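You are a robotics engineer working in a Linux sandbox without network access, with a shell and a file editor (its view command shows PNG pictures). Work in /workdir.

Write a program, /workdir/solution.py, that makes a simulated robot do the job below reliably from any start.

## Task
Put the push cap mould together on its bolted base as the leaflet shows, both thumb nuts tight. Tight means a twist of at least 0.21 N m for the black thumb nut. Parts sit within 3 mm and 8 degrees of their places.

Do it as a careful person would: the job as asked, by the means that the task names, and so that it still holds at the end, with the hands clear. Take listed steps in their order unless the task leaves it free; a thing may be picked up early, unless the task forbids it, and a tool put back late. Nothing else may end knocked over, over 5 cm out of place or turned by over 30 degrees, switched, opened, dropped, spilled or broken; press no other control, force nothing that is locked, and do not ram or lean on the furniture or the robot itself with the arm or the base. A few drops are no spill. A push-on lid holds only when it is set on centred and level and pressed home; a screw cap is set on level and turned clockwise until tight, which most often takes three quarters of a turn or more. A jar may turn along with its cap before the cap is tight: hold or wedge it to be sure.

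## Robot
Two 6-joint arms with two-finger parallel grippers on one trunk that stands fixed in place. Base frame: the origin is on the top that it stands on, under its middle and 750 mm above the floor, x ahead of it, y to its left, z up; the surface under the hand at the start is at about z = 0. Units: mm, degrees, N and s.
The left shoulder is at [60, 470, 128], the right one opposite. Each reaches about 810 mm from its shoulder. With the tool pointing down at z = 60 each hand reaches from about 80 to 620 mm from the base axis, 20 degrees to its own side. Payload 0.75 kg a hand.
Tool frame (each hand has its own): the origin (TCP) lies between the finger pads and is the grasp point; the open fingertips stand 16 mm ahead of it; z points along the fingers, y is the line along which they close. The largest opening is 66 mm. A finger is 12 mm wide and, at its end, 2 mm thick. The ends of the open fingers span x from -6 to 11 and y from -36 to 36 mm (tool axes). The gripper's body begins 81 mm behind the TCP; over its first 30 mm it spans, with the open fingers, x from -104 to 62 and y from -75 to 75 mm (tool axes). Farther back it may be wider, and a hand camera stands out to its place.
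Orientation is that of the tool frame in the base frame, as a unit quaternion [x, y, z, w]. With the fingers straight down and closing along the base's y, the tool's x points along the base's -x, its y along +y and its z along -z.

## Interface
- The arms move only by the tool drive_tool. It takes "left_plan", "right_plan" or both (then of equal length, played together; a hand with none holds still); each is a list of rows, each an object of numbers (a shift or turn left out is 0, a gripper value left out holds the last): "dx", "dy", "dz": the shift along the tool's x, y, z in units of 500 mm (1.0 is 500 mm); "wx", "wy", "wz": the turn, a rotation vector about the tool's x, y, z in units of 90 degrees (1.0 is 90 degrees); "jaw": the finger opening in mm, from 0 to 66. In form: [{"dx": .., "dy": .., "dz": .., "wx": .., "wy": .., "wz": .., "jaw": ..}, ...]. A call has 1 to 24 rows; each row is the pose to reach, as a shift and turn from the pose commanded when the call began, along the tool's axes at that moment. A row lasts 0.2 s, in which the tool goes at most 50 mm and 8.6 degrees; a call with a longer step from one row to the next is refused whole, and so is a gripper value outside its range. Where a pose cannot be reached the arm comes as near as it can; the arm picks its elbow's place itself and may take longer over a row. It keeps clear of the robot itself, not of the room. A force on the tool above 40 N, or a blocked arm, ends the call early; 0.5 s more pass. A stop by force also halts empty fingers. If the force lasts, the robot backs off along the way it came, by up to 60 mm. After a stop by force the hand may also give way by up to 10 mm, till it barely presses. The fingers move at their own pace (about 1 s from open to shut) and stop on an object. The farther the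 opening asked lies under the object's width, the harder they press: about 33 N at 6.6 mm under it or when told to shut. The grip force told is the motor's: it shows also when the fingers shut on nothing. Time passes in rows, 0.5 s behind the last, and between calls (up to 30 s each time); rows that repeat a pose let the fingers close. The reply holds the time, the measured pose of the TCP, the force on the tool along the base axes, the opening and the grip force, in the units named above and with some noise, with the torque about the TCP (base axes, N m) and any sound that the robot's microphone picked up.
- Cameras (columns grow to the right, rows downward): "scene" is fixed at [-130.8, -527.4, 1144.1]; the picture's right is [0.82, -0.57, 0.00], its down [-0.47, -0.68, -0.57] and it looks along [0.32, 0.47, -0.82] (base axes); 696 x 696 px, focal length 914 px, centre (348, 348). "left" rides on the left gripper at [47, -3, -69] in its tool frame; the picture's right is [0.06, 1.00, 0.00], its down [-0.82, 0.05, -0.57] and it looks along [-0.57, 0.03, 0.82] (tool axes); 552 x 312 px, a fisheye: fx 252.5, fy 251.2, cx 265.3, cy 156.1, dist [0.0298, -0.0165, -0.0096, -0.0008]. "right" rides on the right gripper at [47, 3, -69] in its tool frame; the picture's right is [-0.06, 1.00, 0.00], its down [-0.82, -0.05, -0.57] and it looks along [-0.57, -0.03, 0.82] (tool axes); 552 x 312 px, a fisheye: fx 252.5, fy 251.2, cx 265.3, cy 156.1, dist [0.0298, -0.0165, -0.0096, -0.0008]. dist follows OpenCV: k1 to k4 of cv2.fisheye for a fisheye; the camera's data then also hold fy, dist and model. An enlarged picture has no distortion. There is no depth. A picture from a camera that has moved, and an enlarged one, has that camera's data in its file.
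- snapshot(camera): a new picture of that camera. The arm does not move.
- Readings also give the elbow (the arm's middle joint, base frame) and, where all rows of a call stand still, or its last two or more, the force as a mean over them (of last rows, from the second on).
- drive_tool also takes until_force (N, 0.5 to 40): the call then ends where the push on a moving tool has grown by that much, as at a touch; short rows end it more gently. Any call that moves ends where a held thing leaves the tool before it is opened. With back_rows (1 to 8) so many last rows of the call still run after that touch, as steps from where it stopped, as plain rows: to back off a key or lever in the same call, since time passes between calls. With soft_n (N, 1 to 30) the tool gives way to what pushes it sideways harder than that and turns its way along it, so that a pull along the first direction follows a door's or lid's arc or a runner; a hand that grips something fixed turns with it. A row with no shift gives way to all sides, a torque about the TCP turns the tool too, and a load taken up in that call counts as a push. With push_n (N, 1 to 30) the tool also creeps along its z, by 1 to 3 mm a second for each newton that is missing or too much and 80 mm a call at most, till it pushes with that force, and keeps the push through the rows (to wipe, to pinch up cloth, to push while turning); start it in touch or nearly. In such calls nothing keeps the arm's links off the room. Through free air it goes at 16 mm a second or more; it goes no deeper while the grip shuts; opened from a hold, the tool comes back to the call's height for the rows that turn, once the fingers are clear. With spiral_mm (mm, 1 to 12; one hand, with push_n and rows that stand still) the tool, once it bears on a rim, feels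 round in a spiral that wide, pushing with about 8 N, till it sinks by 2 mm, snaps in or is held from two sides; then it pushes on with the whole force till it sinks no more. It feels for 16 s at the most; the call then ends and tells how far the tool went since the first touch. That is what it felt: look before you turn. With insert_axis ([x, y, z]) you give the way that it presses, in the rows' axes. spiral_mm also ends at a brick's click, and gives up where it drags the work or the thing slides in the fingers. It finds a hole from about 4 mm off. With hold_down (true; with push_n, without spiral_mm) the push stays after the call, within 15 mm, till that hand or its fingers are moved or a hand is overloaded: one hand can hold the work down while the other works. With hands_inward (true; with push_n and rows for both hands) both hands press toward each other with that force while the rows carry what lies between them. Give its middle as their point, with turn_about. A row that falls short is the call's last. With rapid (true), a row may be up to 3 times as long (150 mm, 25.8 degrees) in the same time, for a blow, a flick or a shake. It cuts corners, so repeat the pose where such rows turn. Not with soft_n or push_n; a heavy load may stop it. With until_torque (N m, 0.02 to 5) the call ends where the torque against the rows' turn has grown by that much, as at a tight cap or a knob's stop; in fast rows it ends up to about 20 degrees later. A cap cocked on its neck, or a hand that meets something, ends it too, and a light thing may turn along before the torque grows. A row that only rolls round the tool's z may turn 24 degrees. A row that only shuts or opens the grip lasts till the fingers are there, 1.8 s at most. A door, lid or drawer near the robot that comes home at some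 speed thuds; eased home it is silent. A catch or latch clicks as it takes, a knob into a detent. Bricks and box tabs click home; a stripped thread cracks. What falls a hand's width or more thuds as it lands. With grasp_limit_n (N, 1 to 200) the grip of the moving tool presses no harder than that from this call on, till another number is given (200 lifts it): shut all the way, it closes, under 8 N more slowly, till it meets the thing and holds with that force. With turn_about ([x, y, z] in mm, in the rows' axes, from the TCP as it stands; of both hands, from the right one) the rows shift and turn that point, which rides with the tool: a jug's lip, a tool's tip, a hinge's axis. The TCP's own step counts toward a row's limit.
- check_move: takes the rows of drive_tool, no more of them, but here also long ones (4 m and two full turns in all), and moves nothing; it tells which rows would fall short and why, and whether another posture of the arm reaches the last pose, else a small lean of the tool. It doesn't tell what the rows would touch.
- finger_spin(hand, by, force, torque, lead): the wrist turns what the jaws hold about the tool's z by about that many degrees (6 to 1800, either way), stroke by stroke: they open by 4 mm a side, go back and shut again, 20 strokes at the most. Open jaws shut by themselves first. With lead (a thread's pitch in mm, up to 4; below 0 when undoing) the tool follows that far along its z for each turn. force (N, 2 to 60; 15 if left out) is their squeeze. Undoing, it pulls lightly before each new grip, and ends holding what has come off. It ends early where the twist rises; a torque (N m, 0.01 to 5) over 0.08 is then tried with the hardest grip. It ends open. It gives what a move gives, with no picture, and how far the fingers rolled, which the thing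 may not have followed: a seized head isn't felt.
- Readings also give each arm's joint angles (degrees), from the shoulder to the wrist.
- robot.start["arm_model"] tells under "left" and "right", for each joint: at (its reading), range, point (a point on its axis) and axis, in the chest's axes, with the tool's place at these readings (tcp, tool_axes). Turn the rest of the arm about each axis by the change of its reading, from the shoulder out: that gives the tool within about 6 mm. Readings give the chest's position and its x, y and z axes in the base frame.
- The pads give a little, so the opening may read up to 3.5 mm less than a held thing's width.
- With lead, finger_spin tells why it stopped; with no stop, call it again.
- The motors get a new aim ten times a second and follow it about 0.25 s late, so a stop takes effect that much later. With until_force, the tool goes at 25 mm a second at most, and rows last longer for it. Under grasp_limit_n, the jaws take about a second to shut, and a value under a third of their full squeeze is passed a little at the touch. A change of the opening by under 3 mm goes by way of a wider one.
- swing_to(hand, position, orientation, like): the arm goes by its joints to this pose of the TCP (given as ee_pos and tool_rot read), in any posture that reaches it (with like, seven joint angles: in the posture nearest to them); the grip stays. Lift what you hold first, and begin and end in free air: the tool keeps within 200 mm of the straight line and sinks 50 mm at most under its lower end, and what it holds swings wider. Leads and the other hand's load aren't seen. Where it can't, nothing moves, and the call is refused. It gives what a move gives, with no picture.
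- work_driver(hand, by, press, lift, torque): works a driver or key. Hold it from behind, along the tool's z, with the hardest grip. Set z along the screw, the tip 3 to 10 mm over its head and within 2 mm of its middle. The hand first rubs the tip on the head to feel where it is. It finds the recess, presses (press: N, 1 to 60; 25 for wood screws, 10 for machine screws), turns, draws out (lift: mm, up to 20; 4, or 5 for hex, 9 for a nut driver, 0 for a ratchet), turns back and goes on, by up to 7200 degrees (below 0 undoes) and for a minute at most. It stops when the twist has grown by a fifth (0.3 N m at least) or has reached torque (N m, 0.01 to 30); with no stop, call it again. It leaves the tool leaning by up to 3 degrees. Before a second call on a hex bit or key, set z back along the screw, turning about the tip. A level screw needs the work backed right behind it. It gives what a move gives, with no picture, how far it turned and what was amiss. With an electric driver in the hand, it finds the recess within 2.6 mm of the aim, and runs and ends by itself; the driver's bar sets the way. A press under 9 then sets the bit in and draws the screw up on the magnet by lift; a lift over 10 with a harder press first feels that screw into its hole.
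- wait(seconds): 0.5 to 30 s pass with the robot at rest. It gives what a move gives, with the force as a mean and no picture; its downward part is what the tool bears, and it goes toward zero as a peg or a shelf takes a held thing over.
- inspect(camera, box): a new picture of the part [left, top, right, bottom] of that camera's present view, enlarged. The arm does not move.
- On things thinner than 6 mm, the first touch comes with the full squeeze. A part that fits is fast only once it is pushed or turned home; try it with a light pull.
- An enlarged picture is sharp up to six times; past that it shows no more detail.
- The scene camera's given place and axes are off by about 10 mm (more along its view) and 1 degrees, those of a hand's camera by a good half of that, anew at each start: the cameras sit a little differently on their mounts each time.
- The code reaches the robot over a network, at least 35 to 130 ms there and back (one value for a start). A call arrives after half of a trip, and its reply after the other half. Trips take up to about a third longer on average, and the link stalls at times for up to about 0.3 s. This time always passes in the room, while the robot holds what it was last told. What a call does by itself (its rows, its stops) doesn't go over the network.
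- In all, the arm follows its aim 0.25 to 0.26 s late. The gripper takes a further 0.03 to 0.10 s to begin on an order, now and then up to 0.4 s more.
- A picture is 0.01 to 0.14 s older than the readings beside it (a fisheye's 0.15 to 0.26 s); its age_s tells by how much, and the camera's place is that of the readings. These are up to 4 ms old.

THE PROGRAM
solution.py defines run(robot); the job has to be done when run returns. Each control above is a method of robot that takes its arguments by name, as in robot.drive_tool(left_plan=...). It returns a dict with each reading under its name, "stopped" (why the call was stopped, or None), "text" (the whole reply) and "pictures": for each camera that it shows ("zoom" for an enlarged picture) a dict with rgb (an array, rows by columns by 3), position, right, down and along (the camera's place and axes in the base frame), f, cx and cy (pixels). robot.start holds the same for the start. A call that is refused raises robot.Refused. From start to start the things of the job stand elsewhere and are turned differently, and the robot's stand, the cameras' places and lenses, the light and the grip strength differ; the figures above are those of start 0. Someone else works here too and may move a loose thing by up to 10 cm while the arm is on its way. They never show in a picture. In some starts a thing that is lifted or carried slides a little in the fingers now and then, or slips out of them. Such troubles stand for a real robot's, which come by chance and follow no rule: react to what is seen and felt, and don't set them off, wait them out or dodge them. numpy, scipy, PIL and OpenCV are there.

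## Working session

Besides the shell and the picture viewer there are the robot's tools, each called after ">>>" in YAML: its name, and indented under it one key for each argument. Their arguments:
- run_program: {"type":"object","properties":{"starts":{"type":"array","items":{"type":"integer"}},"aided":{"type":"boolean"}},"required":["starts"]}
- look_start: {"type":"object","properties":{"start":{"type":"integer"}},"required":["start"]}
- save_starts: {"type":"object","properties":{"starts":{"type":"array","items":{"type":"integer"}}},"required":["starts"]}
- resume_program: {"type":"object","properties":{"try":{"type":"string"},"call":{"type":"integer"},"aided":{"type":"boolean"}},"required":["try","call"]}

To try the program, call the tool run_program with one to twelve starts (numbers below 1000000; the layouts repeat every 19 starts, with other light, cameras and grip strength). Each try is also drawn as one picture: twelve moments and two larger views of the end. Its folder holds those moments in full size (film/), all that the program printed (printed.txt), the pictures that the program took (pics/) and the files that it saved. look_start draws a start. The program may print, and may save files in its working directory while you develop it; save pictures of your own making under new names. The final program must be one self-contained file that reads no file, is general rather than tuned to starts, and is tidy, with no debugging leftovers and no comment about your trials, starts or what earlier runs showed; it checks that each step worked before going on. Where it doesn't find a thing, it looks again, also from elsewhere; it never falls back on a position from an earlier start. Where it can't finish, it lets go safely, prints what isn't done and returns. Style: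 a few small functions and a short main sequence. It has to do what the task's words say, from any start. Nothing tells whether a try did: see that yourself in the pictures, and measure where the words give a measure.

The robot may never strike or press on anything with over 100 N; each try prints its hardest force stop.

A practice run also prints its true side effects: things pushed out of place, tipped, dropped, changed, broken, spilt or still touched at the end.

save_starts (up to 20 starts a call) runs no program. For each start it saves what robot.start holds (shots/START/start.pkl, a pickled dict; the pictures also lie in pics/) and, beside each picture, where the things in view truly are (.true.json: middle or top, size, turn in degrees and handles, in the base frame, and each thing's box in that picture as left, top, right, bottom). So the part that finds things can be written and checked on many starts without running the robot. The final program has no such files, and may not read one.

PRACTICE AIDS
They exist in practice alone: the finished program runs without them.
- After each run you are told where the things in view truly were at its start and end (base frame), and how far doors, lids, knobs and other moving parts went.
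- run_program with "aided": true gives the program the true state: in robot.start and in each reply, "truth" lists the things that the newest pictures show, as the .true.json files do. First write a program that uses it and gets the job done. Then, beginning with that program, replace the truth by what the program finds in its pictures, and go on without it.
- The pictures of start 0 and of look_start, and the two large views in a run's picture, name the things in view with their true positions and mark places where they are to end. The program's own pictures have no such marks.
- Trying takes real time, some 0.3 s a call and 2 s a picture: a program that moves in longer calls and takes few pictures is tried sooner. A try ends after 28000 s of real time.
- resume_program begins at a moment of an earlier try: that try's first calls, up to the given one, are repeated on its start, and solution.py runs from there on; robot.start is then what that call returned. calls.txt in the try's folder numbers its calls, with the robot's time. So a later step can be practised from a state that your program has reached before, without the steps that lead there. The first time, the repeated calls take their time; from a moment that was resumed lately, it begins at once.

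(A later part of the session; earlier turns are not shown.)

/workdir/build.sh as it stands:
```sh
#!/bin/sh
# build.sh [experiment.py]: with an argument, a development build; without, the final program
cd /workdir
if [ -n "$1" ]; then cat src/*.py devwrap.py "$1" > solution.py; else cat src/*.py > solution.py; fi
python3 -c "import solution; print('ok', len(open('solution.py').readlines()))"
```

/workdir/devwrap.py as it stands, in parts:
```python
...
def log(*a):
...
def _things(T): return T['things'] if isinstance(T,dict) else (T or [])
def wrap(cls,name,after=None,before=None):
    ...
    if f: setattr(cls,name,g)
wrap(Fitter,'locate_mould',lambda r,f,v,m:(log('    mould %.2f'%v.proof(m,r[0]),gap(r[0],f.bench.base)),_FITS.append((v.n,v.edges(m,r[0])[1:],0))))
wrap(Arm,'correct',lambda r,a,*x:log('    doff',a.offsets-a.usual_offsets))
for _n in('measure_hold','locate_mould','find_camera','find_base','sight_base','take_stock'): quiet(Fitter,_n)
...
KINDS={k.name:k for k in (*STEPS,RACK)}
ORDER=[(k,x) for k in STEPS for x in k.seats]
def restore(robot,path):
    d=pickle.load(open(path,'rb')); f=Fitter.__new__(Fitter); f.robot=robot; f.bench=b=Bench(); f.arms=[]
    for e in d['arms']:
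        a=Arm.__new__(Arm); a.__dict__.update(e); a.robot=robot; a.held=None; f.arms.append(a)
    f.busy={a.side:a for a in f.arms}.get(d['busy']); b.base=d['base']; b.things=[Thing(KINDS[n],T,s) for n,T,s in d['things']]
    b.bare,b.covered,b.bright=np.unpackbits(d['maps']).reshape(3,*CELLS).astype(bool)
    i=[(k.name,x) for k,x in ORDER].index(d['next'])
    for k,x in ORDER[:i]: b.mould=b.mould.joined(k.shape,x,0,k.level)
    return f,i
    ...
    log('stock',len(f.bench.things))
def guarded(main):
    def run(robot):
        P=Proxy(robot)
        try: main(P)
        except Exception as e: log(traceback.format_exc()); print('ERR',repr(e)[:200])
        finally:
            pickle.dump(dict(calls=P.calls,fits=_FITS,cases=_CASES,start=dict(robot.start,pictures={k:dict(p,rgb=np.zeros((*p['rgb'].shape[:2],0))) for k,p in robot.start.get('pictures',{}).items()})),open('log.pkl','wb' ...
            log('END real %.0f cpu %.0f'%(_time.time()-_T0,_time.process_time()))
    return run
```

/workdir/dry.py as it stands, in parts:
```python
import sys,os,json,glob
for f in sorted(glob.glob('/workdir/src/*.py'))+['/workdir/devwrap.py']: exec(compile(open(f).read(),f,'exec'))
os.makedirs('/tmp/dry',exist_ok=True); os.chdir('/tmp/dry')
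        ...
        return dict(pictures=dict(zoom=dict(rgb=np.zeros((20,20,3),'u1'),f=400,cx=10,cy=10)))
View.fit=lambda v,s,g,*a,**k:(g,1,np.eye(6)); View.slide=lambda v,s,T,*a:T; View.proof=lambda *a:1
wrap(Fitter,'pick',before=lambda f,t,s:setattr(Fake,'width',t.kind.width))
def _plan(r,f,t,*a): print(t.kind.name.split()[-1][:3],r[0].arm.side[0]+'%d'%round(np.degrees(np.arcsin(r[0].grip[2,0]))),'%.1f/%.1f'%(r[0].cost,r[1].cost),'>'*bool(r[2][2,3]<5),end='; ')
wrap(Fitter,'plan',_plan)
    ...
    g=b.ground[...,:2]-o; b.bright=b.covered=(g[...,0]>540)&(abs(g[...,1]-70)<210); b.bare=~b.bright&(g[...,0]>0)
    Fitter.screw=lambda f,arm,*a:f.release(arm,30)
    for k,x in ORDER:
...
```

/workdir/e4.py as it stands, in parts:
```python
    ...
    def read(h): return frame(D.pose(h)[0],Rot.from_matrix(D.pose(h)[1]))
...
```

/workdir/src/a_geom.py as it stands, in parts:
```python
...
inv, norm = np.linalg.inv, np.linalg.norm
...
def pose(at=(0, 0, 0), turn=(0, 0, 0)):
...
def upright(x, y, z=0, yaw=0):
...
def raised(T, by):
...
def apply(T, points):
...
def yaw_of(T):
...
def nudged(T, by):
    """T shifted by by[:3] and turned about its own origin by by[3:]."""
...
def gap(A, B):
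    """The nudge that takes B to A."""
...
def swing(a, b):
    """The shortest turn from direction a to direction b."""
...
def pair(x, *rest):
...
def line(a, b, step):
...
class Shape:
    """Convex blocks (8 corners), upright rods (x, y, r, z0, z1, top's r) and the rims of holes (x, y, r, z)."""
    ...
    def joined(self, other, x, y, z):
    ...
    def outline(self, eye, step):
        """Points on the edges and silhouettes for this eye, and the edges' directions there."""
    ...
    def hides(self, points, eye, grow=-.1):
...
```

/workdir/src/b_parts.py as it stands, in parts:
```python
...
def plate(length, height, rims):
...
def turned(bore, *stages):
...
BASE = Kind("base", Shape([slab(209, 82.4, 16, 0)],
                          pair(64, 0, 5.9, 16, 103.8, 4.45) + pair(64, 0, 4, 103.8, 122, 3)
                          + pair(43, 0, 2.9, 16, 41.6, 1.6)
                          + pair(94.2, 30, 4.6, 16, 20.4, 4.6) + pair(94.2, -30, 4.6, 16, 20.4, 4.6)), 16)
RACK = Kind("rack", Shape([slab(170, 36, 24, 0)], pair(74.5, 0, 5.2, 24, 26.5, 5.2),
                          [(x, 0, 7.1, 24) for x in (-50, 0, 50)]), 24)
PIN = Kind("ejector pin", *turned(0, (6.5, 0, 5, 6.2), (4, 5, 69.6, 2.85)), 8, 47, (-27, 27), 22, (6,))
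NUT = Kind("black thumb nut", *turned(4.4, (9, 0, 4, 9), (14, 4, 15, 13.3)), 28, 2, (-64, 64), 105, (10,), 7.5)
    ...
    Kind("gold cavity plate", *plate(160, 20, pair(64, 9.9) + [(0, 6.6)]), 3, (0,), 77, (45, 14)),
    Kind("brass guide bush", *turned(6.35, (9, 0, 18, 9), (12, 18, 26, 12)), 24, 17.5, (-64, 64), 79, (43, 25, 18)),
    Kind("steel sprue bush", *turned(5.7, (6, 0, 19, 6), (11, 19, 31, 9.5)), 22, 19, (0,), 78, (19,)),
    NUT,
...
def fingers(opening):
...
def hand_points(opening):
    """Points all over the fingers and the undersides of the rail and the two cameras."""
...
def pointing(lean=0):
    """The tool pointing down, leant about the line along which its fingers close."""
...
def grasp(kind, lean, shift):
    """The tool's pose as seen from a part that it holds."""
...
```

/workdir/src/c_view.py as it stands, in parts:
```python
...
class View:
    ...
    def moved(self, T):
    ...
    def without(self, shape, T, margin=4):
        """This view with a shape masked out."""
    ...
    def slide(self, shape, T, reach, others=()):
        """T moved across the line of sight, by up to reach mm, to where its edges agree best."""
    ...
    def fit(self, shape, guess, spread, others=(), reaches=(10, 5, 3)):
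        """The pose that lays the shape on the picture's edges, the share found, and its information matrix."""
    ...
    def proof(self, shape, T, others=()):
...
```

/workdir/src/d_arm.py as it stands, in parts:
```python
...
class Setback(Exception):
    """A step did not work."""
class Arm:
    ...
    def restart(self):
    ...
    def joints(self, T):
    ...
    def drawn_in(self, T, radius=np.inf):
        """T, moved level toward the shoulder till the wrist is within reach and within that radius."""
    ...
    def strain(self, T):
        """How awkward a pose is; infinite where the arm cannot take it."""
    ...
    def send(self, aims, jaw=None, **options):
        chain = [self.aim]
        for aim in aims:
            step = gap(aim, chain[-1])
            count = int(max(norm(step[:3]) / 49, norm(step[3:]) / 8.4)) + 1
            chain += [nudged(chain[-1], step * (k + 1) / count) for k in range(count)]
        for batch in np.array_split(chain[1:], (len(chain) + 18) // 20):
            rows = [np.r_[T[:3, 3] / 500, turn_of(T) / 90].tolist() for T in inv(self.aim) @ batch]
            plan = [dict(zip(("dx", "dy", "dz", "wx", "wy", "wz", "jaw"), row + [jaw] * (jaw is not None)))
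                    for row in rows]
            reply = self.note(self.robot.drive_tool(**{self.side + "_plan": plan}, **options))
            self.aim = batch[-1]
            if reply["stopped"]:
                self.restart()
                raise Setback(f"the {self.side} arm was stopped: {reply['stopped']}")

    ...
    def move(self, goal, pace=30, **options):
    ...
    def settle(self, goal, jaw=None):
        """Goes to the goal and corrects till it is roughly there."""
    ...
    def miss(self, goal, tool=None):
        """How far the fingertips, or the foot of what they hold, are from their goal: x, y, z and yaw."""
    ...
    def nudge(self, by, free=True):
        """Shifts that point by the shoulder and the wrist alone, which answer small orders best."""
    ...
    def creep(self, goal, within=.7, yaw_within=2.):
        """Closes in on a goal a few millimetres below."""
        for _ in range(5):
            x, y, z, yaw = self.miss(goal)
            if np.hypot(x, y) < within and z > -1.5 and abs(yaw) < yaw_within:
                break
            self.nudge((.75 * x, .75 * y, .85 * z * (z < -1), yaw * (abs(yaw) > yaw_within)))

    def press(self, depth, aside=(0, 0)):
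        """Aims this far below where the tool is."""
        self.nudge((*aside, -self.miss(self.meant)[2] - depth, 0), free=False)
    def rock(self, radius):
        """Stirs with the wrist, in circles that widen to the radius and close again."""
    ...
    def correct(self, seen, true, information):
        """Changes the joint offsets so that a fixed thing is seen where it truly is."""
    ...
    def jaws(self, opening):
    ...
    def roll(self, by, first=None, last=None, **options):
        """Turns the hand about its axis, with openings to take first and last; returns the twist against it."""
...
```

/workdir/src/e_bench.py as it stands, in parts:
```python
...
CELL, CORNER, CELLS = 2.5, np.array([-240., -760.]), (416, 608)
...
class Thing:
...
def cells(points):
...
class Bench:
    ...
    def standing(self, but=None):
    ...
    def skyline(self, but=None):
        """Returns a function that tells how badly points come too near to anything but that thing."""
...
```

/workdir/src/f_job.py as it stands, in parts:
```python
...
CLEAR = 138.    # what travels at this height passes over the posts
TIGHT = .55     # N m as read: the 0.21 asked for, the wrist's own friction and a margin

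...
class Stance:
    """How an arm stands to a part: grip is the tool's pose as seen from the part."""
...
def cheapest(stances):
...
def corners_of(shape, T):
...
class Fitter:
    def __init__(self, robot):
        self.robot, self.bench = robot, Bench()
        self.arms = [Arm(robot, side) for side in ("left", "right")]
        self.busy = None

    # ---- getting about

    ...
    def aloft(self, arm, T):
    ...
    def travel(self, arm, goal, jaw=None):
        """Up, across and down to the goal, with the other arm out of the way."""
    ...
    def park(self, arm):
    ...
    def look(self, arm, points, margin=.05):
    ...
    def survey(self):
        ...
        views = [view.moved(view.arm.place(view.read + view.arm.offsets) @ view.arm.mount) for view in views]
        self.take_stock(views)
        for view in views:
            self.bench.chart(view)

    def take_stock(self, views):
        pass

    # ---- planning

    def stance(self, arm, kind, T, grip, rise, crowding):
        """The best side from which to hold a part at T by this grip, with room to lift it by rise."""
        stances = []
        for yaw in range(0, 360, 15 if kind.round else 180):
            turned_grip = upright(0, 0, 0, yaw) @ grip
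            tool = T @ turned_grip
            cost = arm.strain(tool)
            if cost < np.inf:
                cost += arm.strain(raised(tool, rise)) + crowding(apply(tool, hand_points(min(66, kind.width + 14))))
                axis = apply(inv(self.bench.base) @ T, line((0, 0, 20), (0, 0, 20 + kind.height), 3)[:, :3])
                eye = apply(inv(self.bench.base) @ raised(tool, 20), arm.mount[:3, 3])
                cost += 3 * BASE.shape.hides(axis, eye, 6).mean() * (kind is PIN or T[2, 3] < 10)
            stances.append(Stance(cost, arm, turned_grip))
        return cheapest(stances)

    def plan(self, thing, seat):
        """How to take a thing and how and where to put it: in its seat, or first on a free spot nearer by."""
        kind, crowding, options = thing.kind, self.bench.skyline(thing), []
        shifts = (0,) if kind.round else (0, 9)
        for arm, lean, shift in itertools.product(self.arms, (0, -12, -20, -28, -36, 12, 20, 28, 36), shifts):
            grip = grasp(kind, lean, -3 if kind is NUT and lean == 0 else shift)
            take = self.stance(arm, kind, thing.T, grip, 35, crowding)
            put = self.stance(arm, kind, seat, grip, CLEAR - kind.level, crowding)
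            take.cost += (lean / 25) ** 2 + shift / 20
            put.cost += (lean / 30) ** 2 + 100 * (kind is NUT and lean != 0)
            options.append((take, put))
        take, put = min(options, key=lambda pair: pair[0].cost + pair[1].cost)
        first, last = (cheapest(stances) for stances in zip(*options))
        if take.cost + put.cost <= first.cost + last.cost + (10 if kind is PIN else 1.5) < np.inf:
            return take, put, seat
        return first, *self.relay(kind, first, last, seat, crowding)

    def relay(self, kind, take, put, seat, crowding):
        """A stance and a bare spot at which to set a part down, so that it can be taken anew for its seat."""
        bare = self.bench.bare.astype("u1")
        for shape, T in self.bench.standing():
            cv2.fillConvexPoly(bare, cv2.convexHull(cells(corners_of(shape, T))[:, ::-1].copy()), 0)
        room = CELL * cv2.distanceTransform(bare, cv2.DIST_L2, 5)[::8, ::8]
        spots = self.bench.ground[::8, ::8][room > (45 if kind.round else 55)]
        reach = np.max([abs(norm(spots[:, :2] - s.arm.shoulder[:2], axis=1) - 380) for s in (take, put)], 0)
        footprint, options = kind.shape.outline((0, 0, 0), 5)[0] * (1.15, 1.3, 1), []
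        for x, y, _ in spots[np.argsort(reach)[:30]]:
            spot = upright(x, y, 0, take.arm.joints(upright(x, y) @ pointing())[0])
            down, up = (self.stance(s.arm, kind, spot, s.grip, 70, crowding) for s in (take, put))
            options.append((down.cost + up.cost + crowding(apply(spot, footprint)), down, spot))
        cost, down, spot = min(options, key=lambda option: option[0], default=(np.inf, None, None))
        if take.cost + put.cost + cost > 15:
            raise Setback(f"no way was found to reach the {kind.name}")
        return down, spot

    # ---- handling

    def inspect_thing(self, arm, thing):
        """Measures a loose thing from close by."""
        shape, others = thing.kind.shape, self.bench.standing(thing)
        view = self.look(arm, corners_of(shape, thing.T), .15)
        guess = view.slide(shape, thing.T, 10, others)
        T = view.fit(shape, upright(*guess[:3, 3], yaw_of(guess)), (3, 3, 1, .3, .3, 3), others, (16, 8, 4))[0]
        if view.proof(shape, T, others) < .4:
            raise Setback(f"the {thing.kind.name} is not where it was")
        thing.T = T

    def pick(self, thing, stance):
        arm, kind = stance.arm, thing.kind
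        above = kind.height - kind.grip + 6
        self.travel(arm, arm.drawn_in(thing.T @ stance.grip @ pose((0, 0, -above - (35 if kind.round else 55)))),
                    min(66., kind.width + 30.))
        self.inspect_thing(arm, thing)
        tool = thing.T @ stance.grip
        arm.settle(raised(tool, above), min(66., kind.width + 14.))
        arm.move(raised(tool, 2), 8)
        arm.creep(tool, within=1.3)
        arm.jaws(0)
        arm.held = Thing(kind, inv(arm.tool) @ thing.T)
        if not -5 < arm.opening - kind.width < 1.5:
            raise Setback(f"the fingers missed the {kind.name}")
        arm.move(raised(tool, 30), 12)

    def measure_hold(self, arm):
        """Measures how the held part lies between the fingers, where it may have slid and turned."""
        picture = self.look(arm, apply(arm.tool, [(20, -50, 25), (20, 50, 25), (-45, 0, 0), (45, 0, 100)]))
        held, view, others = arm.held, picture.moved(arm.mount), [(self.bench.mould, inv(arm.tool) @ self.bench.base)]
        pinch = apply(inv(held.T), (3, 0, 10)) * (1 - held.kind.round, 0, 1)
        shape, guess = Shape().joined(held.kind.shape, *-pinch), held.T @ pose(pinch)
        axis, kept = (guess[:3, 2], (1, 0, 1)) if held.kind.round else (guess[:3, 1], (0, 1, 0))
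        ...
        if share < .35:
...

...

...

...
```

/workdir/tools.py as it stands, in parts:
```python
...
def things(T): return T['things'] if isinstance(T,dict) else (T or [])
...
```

```bash
cd /workdir && python3 - <<'E'
p='src/b_parts.py'; s=open(p).read()
s=s.replace("24, 17.5, (-64, 64)","24, 19.5, (-64, 64)").replace("22, 19, (0,), 78","22, 21, (0,), 78")
open(p,'w').write(s)

p='src/d_arm.py'; s=open(p).read()
s=s.replace('''            if reply["stopped"]:
                self.restart()
                raise Setback(f"the {self.side} arm was stopped: {reply['stopped']}")''','''            if reply["stopped"] or "out of reach" in reply["text"]:
                self.restart()
                raise Setback(reply["stopped"] or f"the {self.side} arm fell short")''')
s=s.replace('''            self.nudge((.75 * x, .75 * y, .85 * z * (z < -1), yaw * (abs(yaw) > yaw_within)))
''','''            self.nudge((.75 * x, .75 * y, .85 * z * (z < -1), yaw * (abs(yaw) > yaw_within)))
            if norm(self.miss(goal) - (x, y, z, yaw)) < .2:
                break
''')
open(p,'w').write(s)

p='src/f_job.py'; s=open(p).read()
a=s.index("    # ---- planning")
s=s[:a]+'''    # ---- planning

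    def trouble(self, arm, kind, tool, rise, crowding):
        """What speaks against holding a part with the tool at this pose and lifting it by rise."""
        cost = arm.strain(tool)
        if cost < np.inf:
            cost += arm.strain(raised(tool, rise)) + crowding(apply(tool, hand_points(min(66, kind.width + 14))))
            cost += 4 * sum(norm(gap(tool, failed)) < 25 for failed in self.failed)
        return cost

    def stance(self, arm, kind, T, grip, rise, crowding):
        """The best side from which to hold a part at T by this grip."""
        stances = []
        axis = apply(inv(self.bench.base) @ T, line((0, 0, 20), (0, 0, 20 + kind.height), 3)[:, :3])
        for yaw in range(0, 360, 15 if kind.round else 180):
            tool = T @ upright(0, 0, 0, yaw) @ grip
            cost = self.trouble(arm, kind, tool, rise, crowding)
            if cost < np.inf and (kind is PIN or T[2, 3] < 10):
                eye = apply(inv(self.bench.base) @ raised(tool, 20), arm.mount[:3, 3])
                cost += 3 * BASE.shape.hides(axis, eye, 6).mean()
            stances.append(Stance(cost, arm, inv(T) @ tool))
        return cheapest(stances)

    def plan(self, thing, seat):
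        """How to take a thing; and how to take it anew, if it must first be set down on the way to its seat."""
        kind, crowding, options = thing.kind, self.bench.skyline(thing), []
        leans = (-12, -20, -28, -36) + (0, 12, 20, 28, 36) * (kind is not PIN)
        for arm, lean, shift in itertools.product(self.arms, leans, (0,) if kind.round else (0, 9)):
            grip = grasp(kind, lean, -3 if kind is NUT and lean == 0 else shift)
            take = self.stance(arm, kind, thing.T, grip, 35, crowding)
            put = self.stance(arm, kind, seat, grip, CLEAR - kind.level, crowding)
            take.cost += (lean / 25) ** 2 + shift / 20
            put.cost += (lean / 30) ** 2 + 100 * (kind is NUT and lean != 0)
            options.append((take, put))
        take, put = min(options, key=lambda pair: pair[0].cost + pair[1].cost)
        first, last = (cheapest(stances) for stances in zip(*options))
        if first.cost + last.cost > 2 * HOPELESS:
            raise Setback(f"no way was found to reach the {kind.name}")
        if take.cost + put.cost <= first.cost + last.cost + (10 if kind is PIN else 1.5):
            return take, None
        return first, last

    def free_spot(self, arm, then):
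        """A pose on the bare table for the held part, from which it can be taken with that stance."""
        kind, crowding, bare = arm.held.kind, self.bench.skyline(), self.bench.bare.astype("u1")
        for shape, T in self.bench.standing():
            cv2.fillConvexPoly(bare, cv2.convexHull(cells(corners_of(shape, T))[:, ::-1].copy()), 0)
        room = CELL * cv2.distanceTransform(bare, cv2.DIST_L2, 5)[::8, ::8]
        spots = self.bench.ground[::8, ::8][room > (45 if kind.round else 55)]
        stances = Stance(0, arm, inv(arm.held.T)), then
        reach = np.max([abs(norm(spots[:, :2] - s.arm.shoulder[:2], axis=1) - 380) for s in stances], 0)
        footprint, options = kind.shape.outline((0, 0, 0), 5)[0] * (1.15, 1.3, 1), []
        for x, y, _ in spots[np.argsort(reach)[:30]]:
            spot = upright(x, y, 0, arm.joints(upright(x, y) @ pointing())[0])
            down, up = (self.stance(s.arm, kind, spot, s.grip, 70, crowding) for s in stances)
            cost = down.cost + up.cost + crowding(apply(spot, footprint)) + norm(gap(spot, self.bench.base)[:2]) / 500
            options.append((cost, spot @ down.grip @ arm.held.T))
        cost, spot = min(options, key=lambda option: option[0], default=(np.inf, None))
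        if cost > 2 * HOPELESS:
            raise Setback(f"there is no room to set the {kind.name} down")
        return spot

    # ---- measuring from close by

    def inspect_thing(self, arm, thing):
        shape, others = thing.kind.shape, self.bench.standing(thing)
        view = self.look(arm, corners_of(shape, thing.T), .15)
        guess = view.slide(shape, thing.T, 10, others)
        T = view.fit(shape, upright(*guess[:3, 3], yaw_of(guess)), (3, 3, 1, .3, .3, 3), others, (16, 8, 4))[0]
        if view.proof(shape, T, others) < .4:
            raise Setback(f"the {thing.kind.name} is not where it was")
        thing.T = T

    def measure_hold(self, arm):
        """Measures how the held part lies between the fingers, where it may have slid and turned."""
        picture = arm.look(apply(arm.tool, [(20, -50, 25), (20, 50, 25), (-45, 0, 0), (45, 0, 100)]))
        held, view = arm.held, picture.moved(arm.mount)
        others = [(self.bench.mould, inv(arm.tool) @ raised(self.bench.base, -1.5)), (fingers(arm.opening - 1), pose())]
        pinch = apply(inv(held.T), (3, 0, 10)) * (1 - held.kind.round, 0, 1)
        shape, guess = Shape().joined(held.kind.shape, *-pinch), held.T @ pose(pinch)
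        axis, kept = (guess[:3, 2], (1, 0, 1)) if held.kind.round else (guess[:3, 1], (0, 1, 0))
        guess = nudged(guess, np.r_[0, -guess[1, 3], 0, swing(axis, axis * kept)])
        count = len(view.agreement(shape, guess, others))

        def merit(T):
            agreement = view.agreement(shape, T, others)
            return agreement.sum() / max(len(agreement), .8 * count) - norm(gap(T, guess)) / 400 + .04 * (T is firm)
        T = firm = view.fit(shape, guess, (1.5, .7, 1, .5, 1.5, .5), others, (20, 10, 5, 4))[0]
        if merit(firm) < .76 or norm(gap(firm, guess)) > 3:
            for slides, turns in ((range(-9, 10, 3), range(-30, 31, 6)), ((-2, -1, 0, 1, 2), (-3, -1.5, 0, 1.5, 3))):
                starts = [nudged(T, np.r_[.8 * slide, 0, .6 * slide, 0, turn, 0]) for slide in slides for turn in turns]
                T = max([T] + [view.fit(shape, start, (2, .7, 3, .5, 3, .5), others, (16, 8, 4))[0] for start in starts],
                        key=merit)
        if merit(T) < .35:
            raise Setback(f"the {held.kind.name} does not lie in the fingers as it should")
        held.T = T @ pose(-pinch)
        return picture.without(fingers(arm.opening), arm.tool)

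    def locate_mould(self, arm, view):
        """Corrects the arm by where the mould shows in this view."""
        mould, base = self.bench.mould, self.bench.base
        view = view.without(arm.held.kind.shape, arm.tool @ arm.held.T, 5)
        guesses = [base @ pose((x, y, 0)) for x in (-2.5, 0, 2.5) for y in (-2.5, 0, 2.5)]
        fits = [view.fit(mould, T, (2, 2, 2, .5, .5, .5), reaches=(14, 7, 4, 3)) for T in guesses]
        seen, share, _ = max(fits, key=lambda fit: fit[1] - norm(gap(fit[0], base)[:3]) / 200)
        if share < .35:
            raise Setback("the mould does not look as it should")
        seen, _, information = view.fit(mould, seen, (2, 2, 2, .5, .5, .5), reaches=(3,))
        arm.correct(seen, base, information)

    def confirm(self, arm, kind, seat):
        """Looks whether a part sits in its seat."""
        view, others = self.look(arm, corners_of(kind.shape, seat), .2), [(self.bench.mould, raised(self.bench.base, -1.5))]
        fits = [view.fit(kind.shape, T, (1.5, 1.5, 1.5, .5, .5, .5), others, (12, 6, 3))[0]
                for T in (seat, view.slide(kind.shape, seat, 3, others))]
        return any(norm(gap(T, seat)[:3]) < 4 and view.proof(kind.shape, T, others) > .42 for T in fits)

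    # ---- handling

    def pick(self, thing, stance):
        arm, kind = stance.arm, thing.kind
        above = kind.height - kind.grip + 6
        self.travel(arm, arm.drawn_in(thing.T @ stance.grip @ pose((0, 0, -above - (35 if kind.round else 55)))),
                    min(66., kind.width + 30.))
        self.inspect_thing(arm, thing)
        tool = thing.T @ stance.grip
        arm.settle(raised(tool, above), min(66., kind.width + 14.))
        arm.move(raised(tool, 2), 8)
        arm.creep(tool, within=1.3)
        arm.jaws(0)
        if not -5 < arm.opening - kind.width < 1.5:
            raise Setback(f"the fingers missed the {kind.name}")
        arm.held = Thing(kind, inv(arm.tool) @ thing.T)
        self.bench.things.remove(thing)
        arm.move(raised(tool, 30), 12)

    def release(self, arm, kind, rise):
        arm.held = None
        arm.press(1)
        arm.jaws(min(66, kind.width + 14))
        arm.move(raised(arm.tool, rise), 15)

    def set_down(self, arm, then):
        """Stands the held part on the table, to be taken anew with that stance."""
        kind, spot = arm.held.kind, self.free_spot(arm, then)
        self.travel(arm, arm.drawn_in(raised(spot @ inv(arm.held.T), 70)))
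        self.measure_hold(arm)
        if self.trouble(arm, kind, spot @ inv(arm.held.T), 30, self.bench.skyline()) > HOPELESS:
            spot = self.free_spot(arm, then)
            self.travel(arm, raised(spot @ inv(arm.held.T), 40))
        arm.settle(raised(spot @ inv(arm.held.T), 7))
        for depth in (8, 5):
            arm.press(depth)
        self.release(arm, kind, 30)
        self.bench.things.append(Thing(kind, spot, 2))

    def vantage(self, arm, tool):
        """A place beside the mould from which the camera sees it past a held plate."""
        crowding, body = self.bench.skyline(), self.body(arm)
        places = [self.aloft(arm, tool @ pose((35, side, 0))) for side in (-125, 125)]
        return min(places, key=lambda T: arm.strain(raised(T, -5)) + crowding(apply(T, body)))

    def hover(self, arm, seat):
        """Brings the held part over its seat, by sight, and returns the tool pose that seats it."""
        kind = arm.held.kind
        tool, first = seat @ inv(arm.held.T), kind.entries[0]
        self.travel(arm, raised(tool, first + 18) if kind.round else self.vantage(arm, tool))
        view = self.measure_hold(arm)
        goal = seat @ inv(arm.held.T)
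        askew = kind is NUT and (norm(arm.held.T[:2, 2]) > .06 or norm(apply(arm.held.T, (0, 0, 9))[:2]) > 2.5)
        if askew or self.trouble(arm, kind, goal, first + 10, self.bench.skyline()) > HOPELESS:
            raise Setback(f"the {kind.name} has slid too far in the fingers")
        self.locate_mould(arm, view if kind.round else self.look(arm, corners_of(BASE.shape, self.bench.base)))
        if not kind.round:
            arm.move(self.aloft(arm, upright(*gap(arm.tool, goal)[:3]) @ goal))
            arm.move(self.aloft(arm, goal))
        arm.settle(raised(goal, first + 8))
        return goal

    def lower(self, arm, goal, entry):
        """Lowers the held part to an entry at this height above the goal and works it in; False if it is held up."""
        def height():
            return -arm.miss(goal)[2]
        for level in np.linspace(height(), entry + 4, max(0, int((height() - entry + 31) / 20)))[1:]:
            arm.move(raised(goal, level), 7, free=False)
            if height() > level + 8:
                break
        if entry and 1 < height() - entry < 12:
            arm.creep(raised(goal, entry + 2), yaw_within=2 if arm.held.kind.round else .45)
        passed = entry - 3 if entry else 2.8
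        for radius in (0, 0, 1.5, 2.5):
            arm.press(np.clip(height() - entry, 0, 4) + 5, .75 * arm.miss(goal)[:2] * (entry > 0))
            if radius and height() > passed:
                arm.rock(radius)
            if height() < passed:
                return True
        return False

    def insert(self, arm, seat):
        """Seats the held part; where it is held up, lifts it and aims again."""
        kind, grip = arm.held.kind, inv(arm.held.T)
        seat = seat @ self.stance(arm, kind, seat, grip, kind.entries[0] + 18, self.bench.skyline()).grip @ arm.held.T
        for _ in range(4):
            goal = self.hover(arm, seat)
            all(self.lower(arm, goal, entry) for entry in (*kind.entries, 0))
            self.measure_hold(arm)
            if arm.miss(seat @ inv(arm.held.T))[2] > -3:
                return
            arm.move(raised(goal, kind.entries[0] + 18), 7)
        raise Setback(f"the {kind.name} does not go in")

    def tighten(self, arm):
        """With the hardest grip, turns on by degrees; True once the nut holds against that."""
        arm.roll(-arm.read[5], 38, 0)
        return any(TIGHT < arm.roll(by) < np.inf for by in (1.2, .7, .7, .7, .7, 1, 1, 1.5, 2, 3))

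    def screw(self, arm, seat):
        """Runs the held nut down its thread, stroke by stroke, till it is tight."""
        middle, arm.held = seat @ grasp(NUT, 0, -3), None
        for _ in range(20):
            stuck = arm.roll(140 - arm.read[5], until_torque=.25) > .35
            there = middle @ upright(0, 0, 0, yaw_of(inv(middle) @ arm.tool))
            if stuck or norm(gap(raised(there, 3), arm.tool)[:3] / (2.5, 2.5, 4)) > 1:
                arm.jaws(38)
                arm.settle(raised(there, 4))
            if stuck and self.tighten(arm):
                return
            arm.roll(-140 - arm.read[5], 36, 22)
        raise Setback("the thumb nut does not get tight")

    def attempt(self, kind, seat):
        """Takes a part to its seat, or one stage toward it; True once it is seen to sit there."""
        thing = max((t for t in self.bench.things if t.kind is kind),
                    key=lambda t: (t.score > 1, t.T[1, 3] * (seat[1, 3] - self.bench.base[1, 3])))
        take, then = self.plan(thing, seat)
        arm = take.arm
        self.pick(thing, take)
        if then:
            self.set_down(arm, then)
            return False
        self.insert(arm, raised(seat, kind.thread))
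        if kind.thread:
            self.screw(arm, seat)
        self.release(arm, kind, 45)
        if not self.confirm(arm, kind, seat):
            raise Setback(f"the {kind.name} does not sit in its place")
        arm.offsets = arm.usual_offsets
        return True

    def recover(self):
        pass

    def fit_part(self, kind, x):
        seat = self.bench.base @ upright(x, 0, kind.level)
        for _ in range(8):
            try:
                if self.attempt(kind, seat):
                    self.bench.mould = self.bench.mould.joined(kind.shape, x, 0, kind.level)
                    return
            except Setback as setback:
                print(setback)
                self.recover()
        raise Setback(f"the {kind.name} could not be fitted")
'''
s=s.replace("        self.busy = None\n\n    # ---- getting","        self.busy, self.failed = None, []\n\n    # ---- getting")
s=s.replace("TIGHT = .55","HOPELESS = 12.  # a stance that costs more than this would hit something\nTIGHT = .55")
open(p,'w').write(s)

p='devwrap.py'; s=open(p).read()
a=s.index("wrap(Fitter,'locate_mould'"); b=s.index("wrap(Arm,'correct'")
s=s[:a]+s[b:]
s=s.replace("wrap(Arm,'correct',lambda r,a,*x:log('    doff',a.offsets-a.usual_offsets))","wrap(Arm,'correct',lambda r,a,seen,true,*x:log('    mould',gap(seen,true),'doff',a.offsets-a.usual_offsets))")
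s=s.replace("f.robot=robot; f.bench","f.robot=robot; f.failed=[]; f.bench")
s=s.replace("def guarded(main):","_print=print\ndef print(*a,**k):\n    if 'file' in k: return _print(*a,**k)\n    log('SETBACK',*a); _print(*[str(x)[:70] for x in a])\ndef guarded(main):")
open(p,'w').write(s)
E
cat > x1.py <<'E'
Fitter.take_stock=truth_stock
def recover(f):
    a=f.busy; a.offsets=a.usual_offsets
    if a.held and a.opening>a.held.kind.width-6:
        return f.set_down(a,Stance(0,a,grasp(a.held.kind,-12,0)))
    a.held=None; a.jaws(max(a.opening,30)); f.park(a)
    T=_things(f.robot.snapshot(camera='scene').get('truth')); log('TRUTH',[(t['name'],t['centre'],t['tilt']) for t in T if t['tilt']>3 or t['name']==ORDER[_IDX[0]][0].name])
    f.bench.things=[t for t in f.bench.things if t.kind in(RACK,NUT)]+[Thing(KINDS[t['name']],upright(*t['centre'][:2],t['foot_top_z'][0],0 if KINDS[t['name']].round else t['yaw'])) for t in T if t['name'] in KINDS and t['name']!=NUT.name and t['foot_top_z'][0]<6 and t['tilt']<8]
Fitter.recover=recover
@guarded
def run(robot):
    f=Fitter(robot); f.survey()
    for k,x in ORDER: f.fit_part(k,x)
    f.park(f.busy)
E
./build.sh x1.py; sed -i 's/View.proof=lambda \*a:1/View.proof=lambda *a:1; View.agreement=lambda *a:np.ones(9)/; s/Fitter.screw=lambda f,arm,\*a:f.release(arm,30)/Fitter.screw=lambda f,arm,*a:0/' dry.py; python3 dry.py 0 11 2>&1 | tail -8
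```

```text
ok 1211
              ~~~~~^^^^^^^^^^
  File "/workdir/devwrap.py", line 79, in <lambda>
    wrap(Fitter,'plan',lambda r,f,t,seat,*a:log('PLAN',t.kind.name,t.T[:3,3].round(),_st(r[0]),_st(r[1]),r[2][:3,3].round()))
                                                                                               ~~~^^^^^^
  File "/workdir/devwrap.py", line 78, in _st
    def _st(s): return '%s c%.1f lean%.0f'%(s.arm.side,s.cost,np.degrees(np.arcsin(s.grip[2,0])))
                                            ^^^^^
AttributeError: 'NoneType' object has no attribute 'arm'
```

```bash
cd /workdir && sed -i "s/_st(r\[0\]),_st(r\[1\]),r\[2\]\[:3,3\].round())/_st(r[0]),r[1] and _st(r[1]))/" devwrap.py && sed -i "s/'%.1f\/%.1f'%(r\[0\].cost,r\[1\].cost),'>'\*bool(r\[2\]\[2,3\]<5)/'%.1f'%r[0].cost,'>'*bool(r[1])/" dry.py && python3 dry.py 0 11 2>&1 | tail -8; ./build.sh x1.py
```

```text
pla l0 0.1 
bus l0 0.0 
bus l0 0.0 
bus r0 0.0 >
bus l0 0.0 
nut r0 0.0 >
nut l0 0.0 
calls 437 t 652 cpu 22
ok 1211
```

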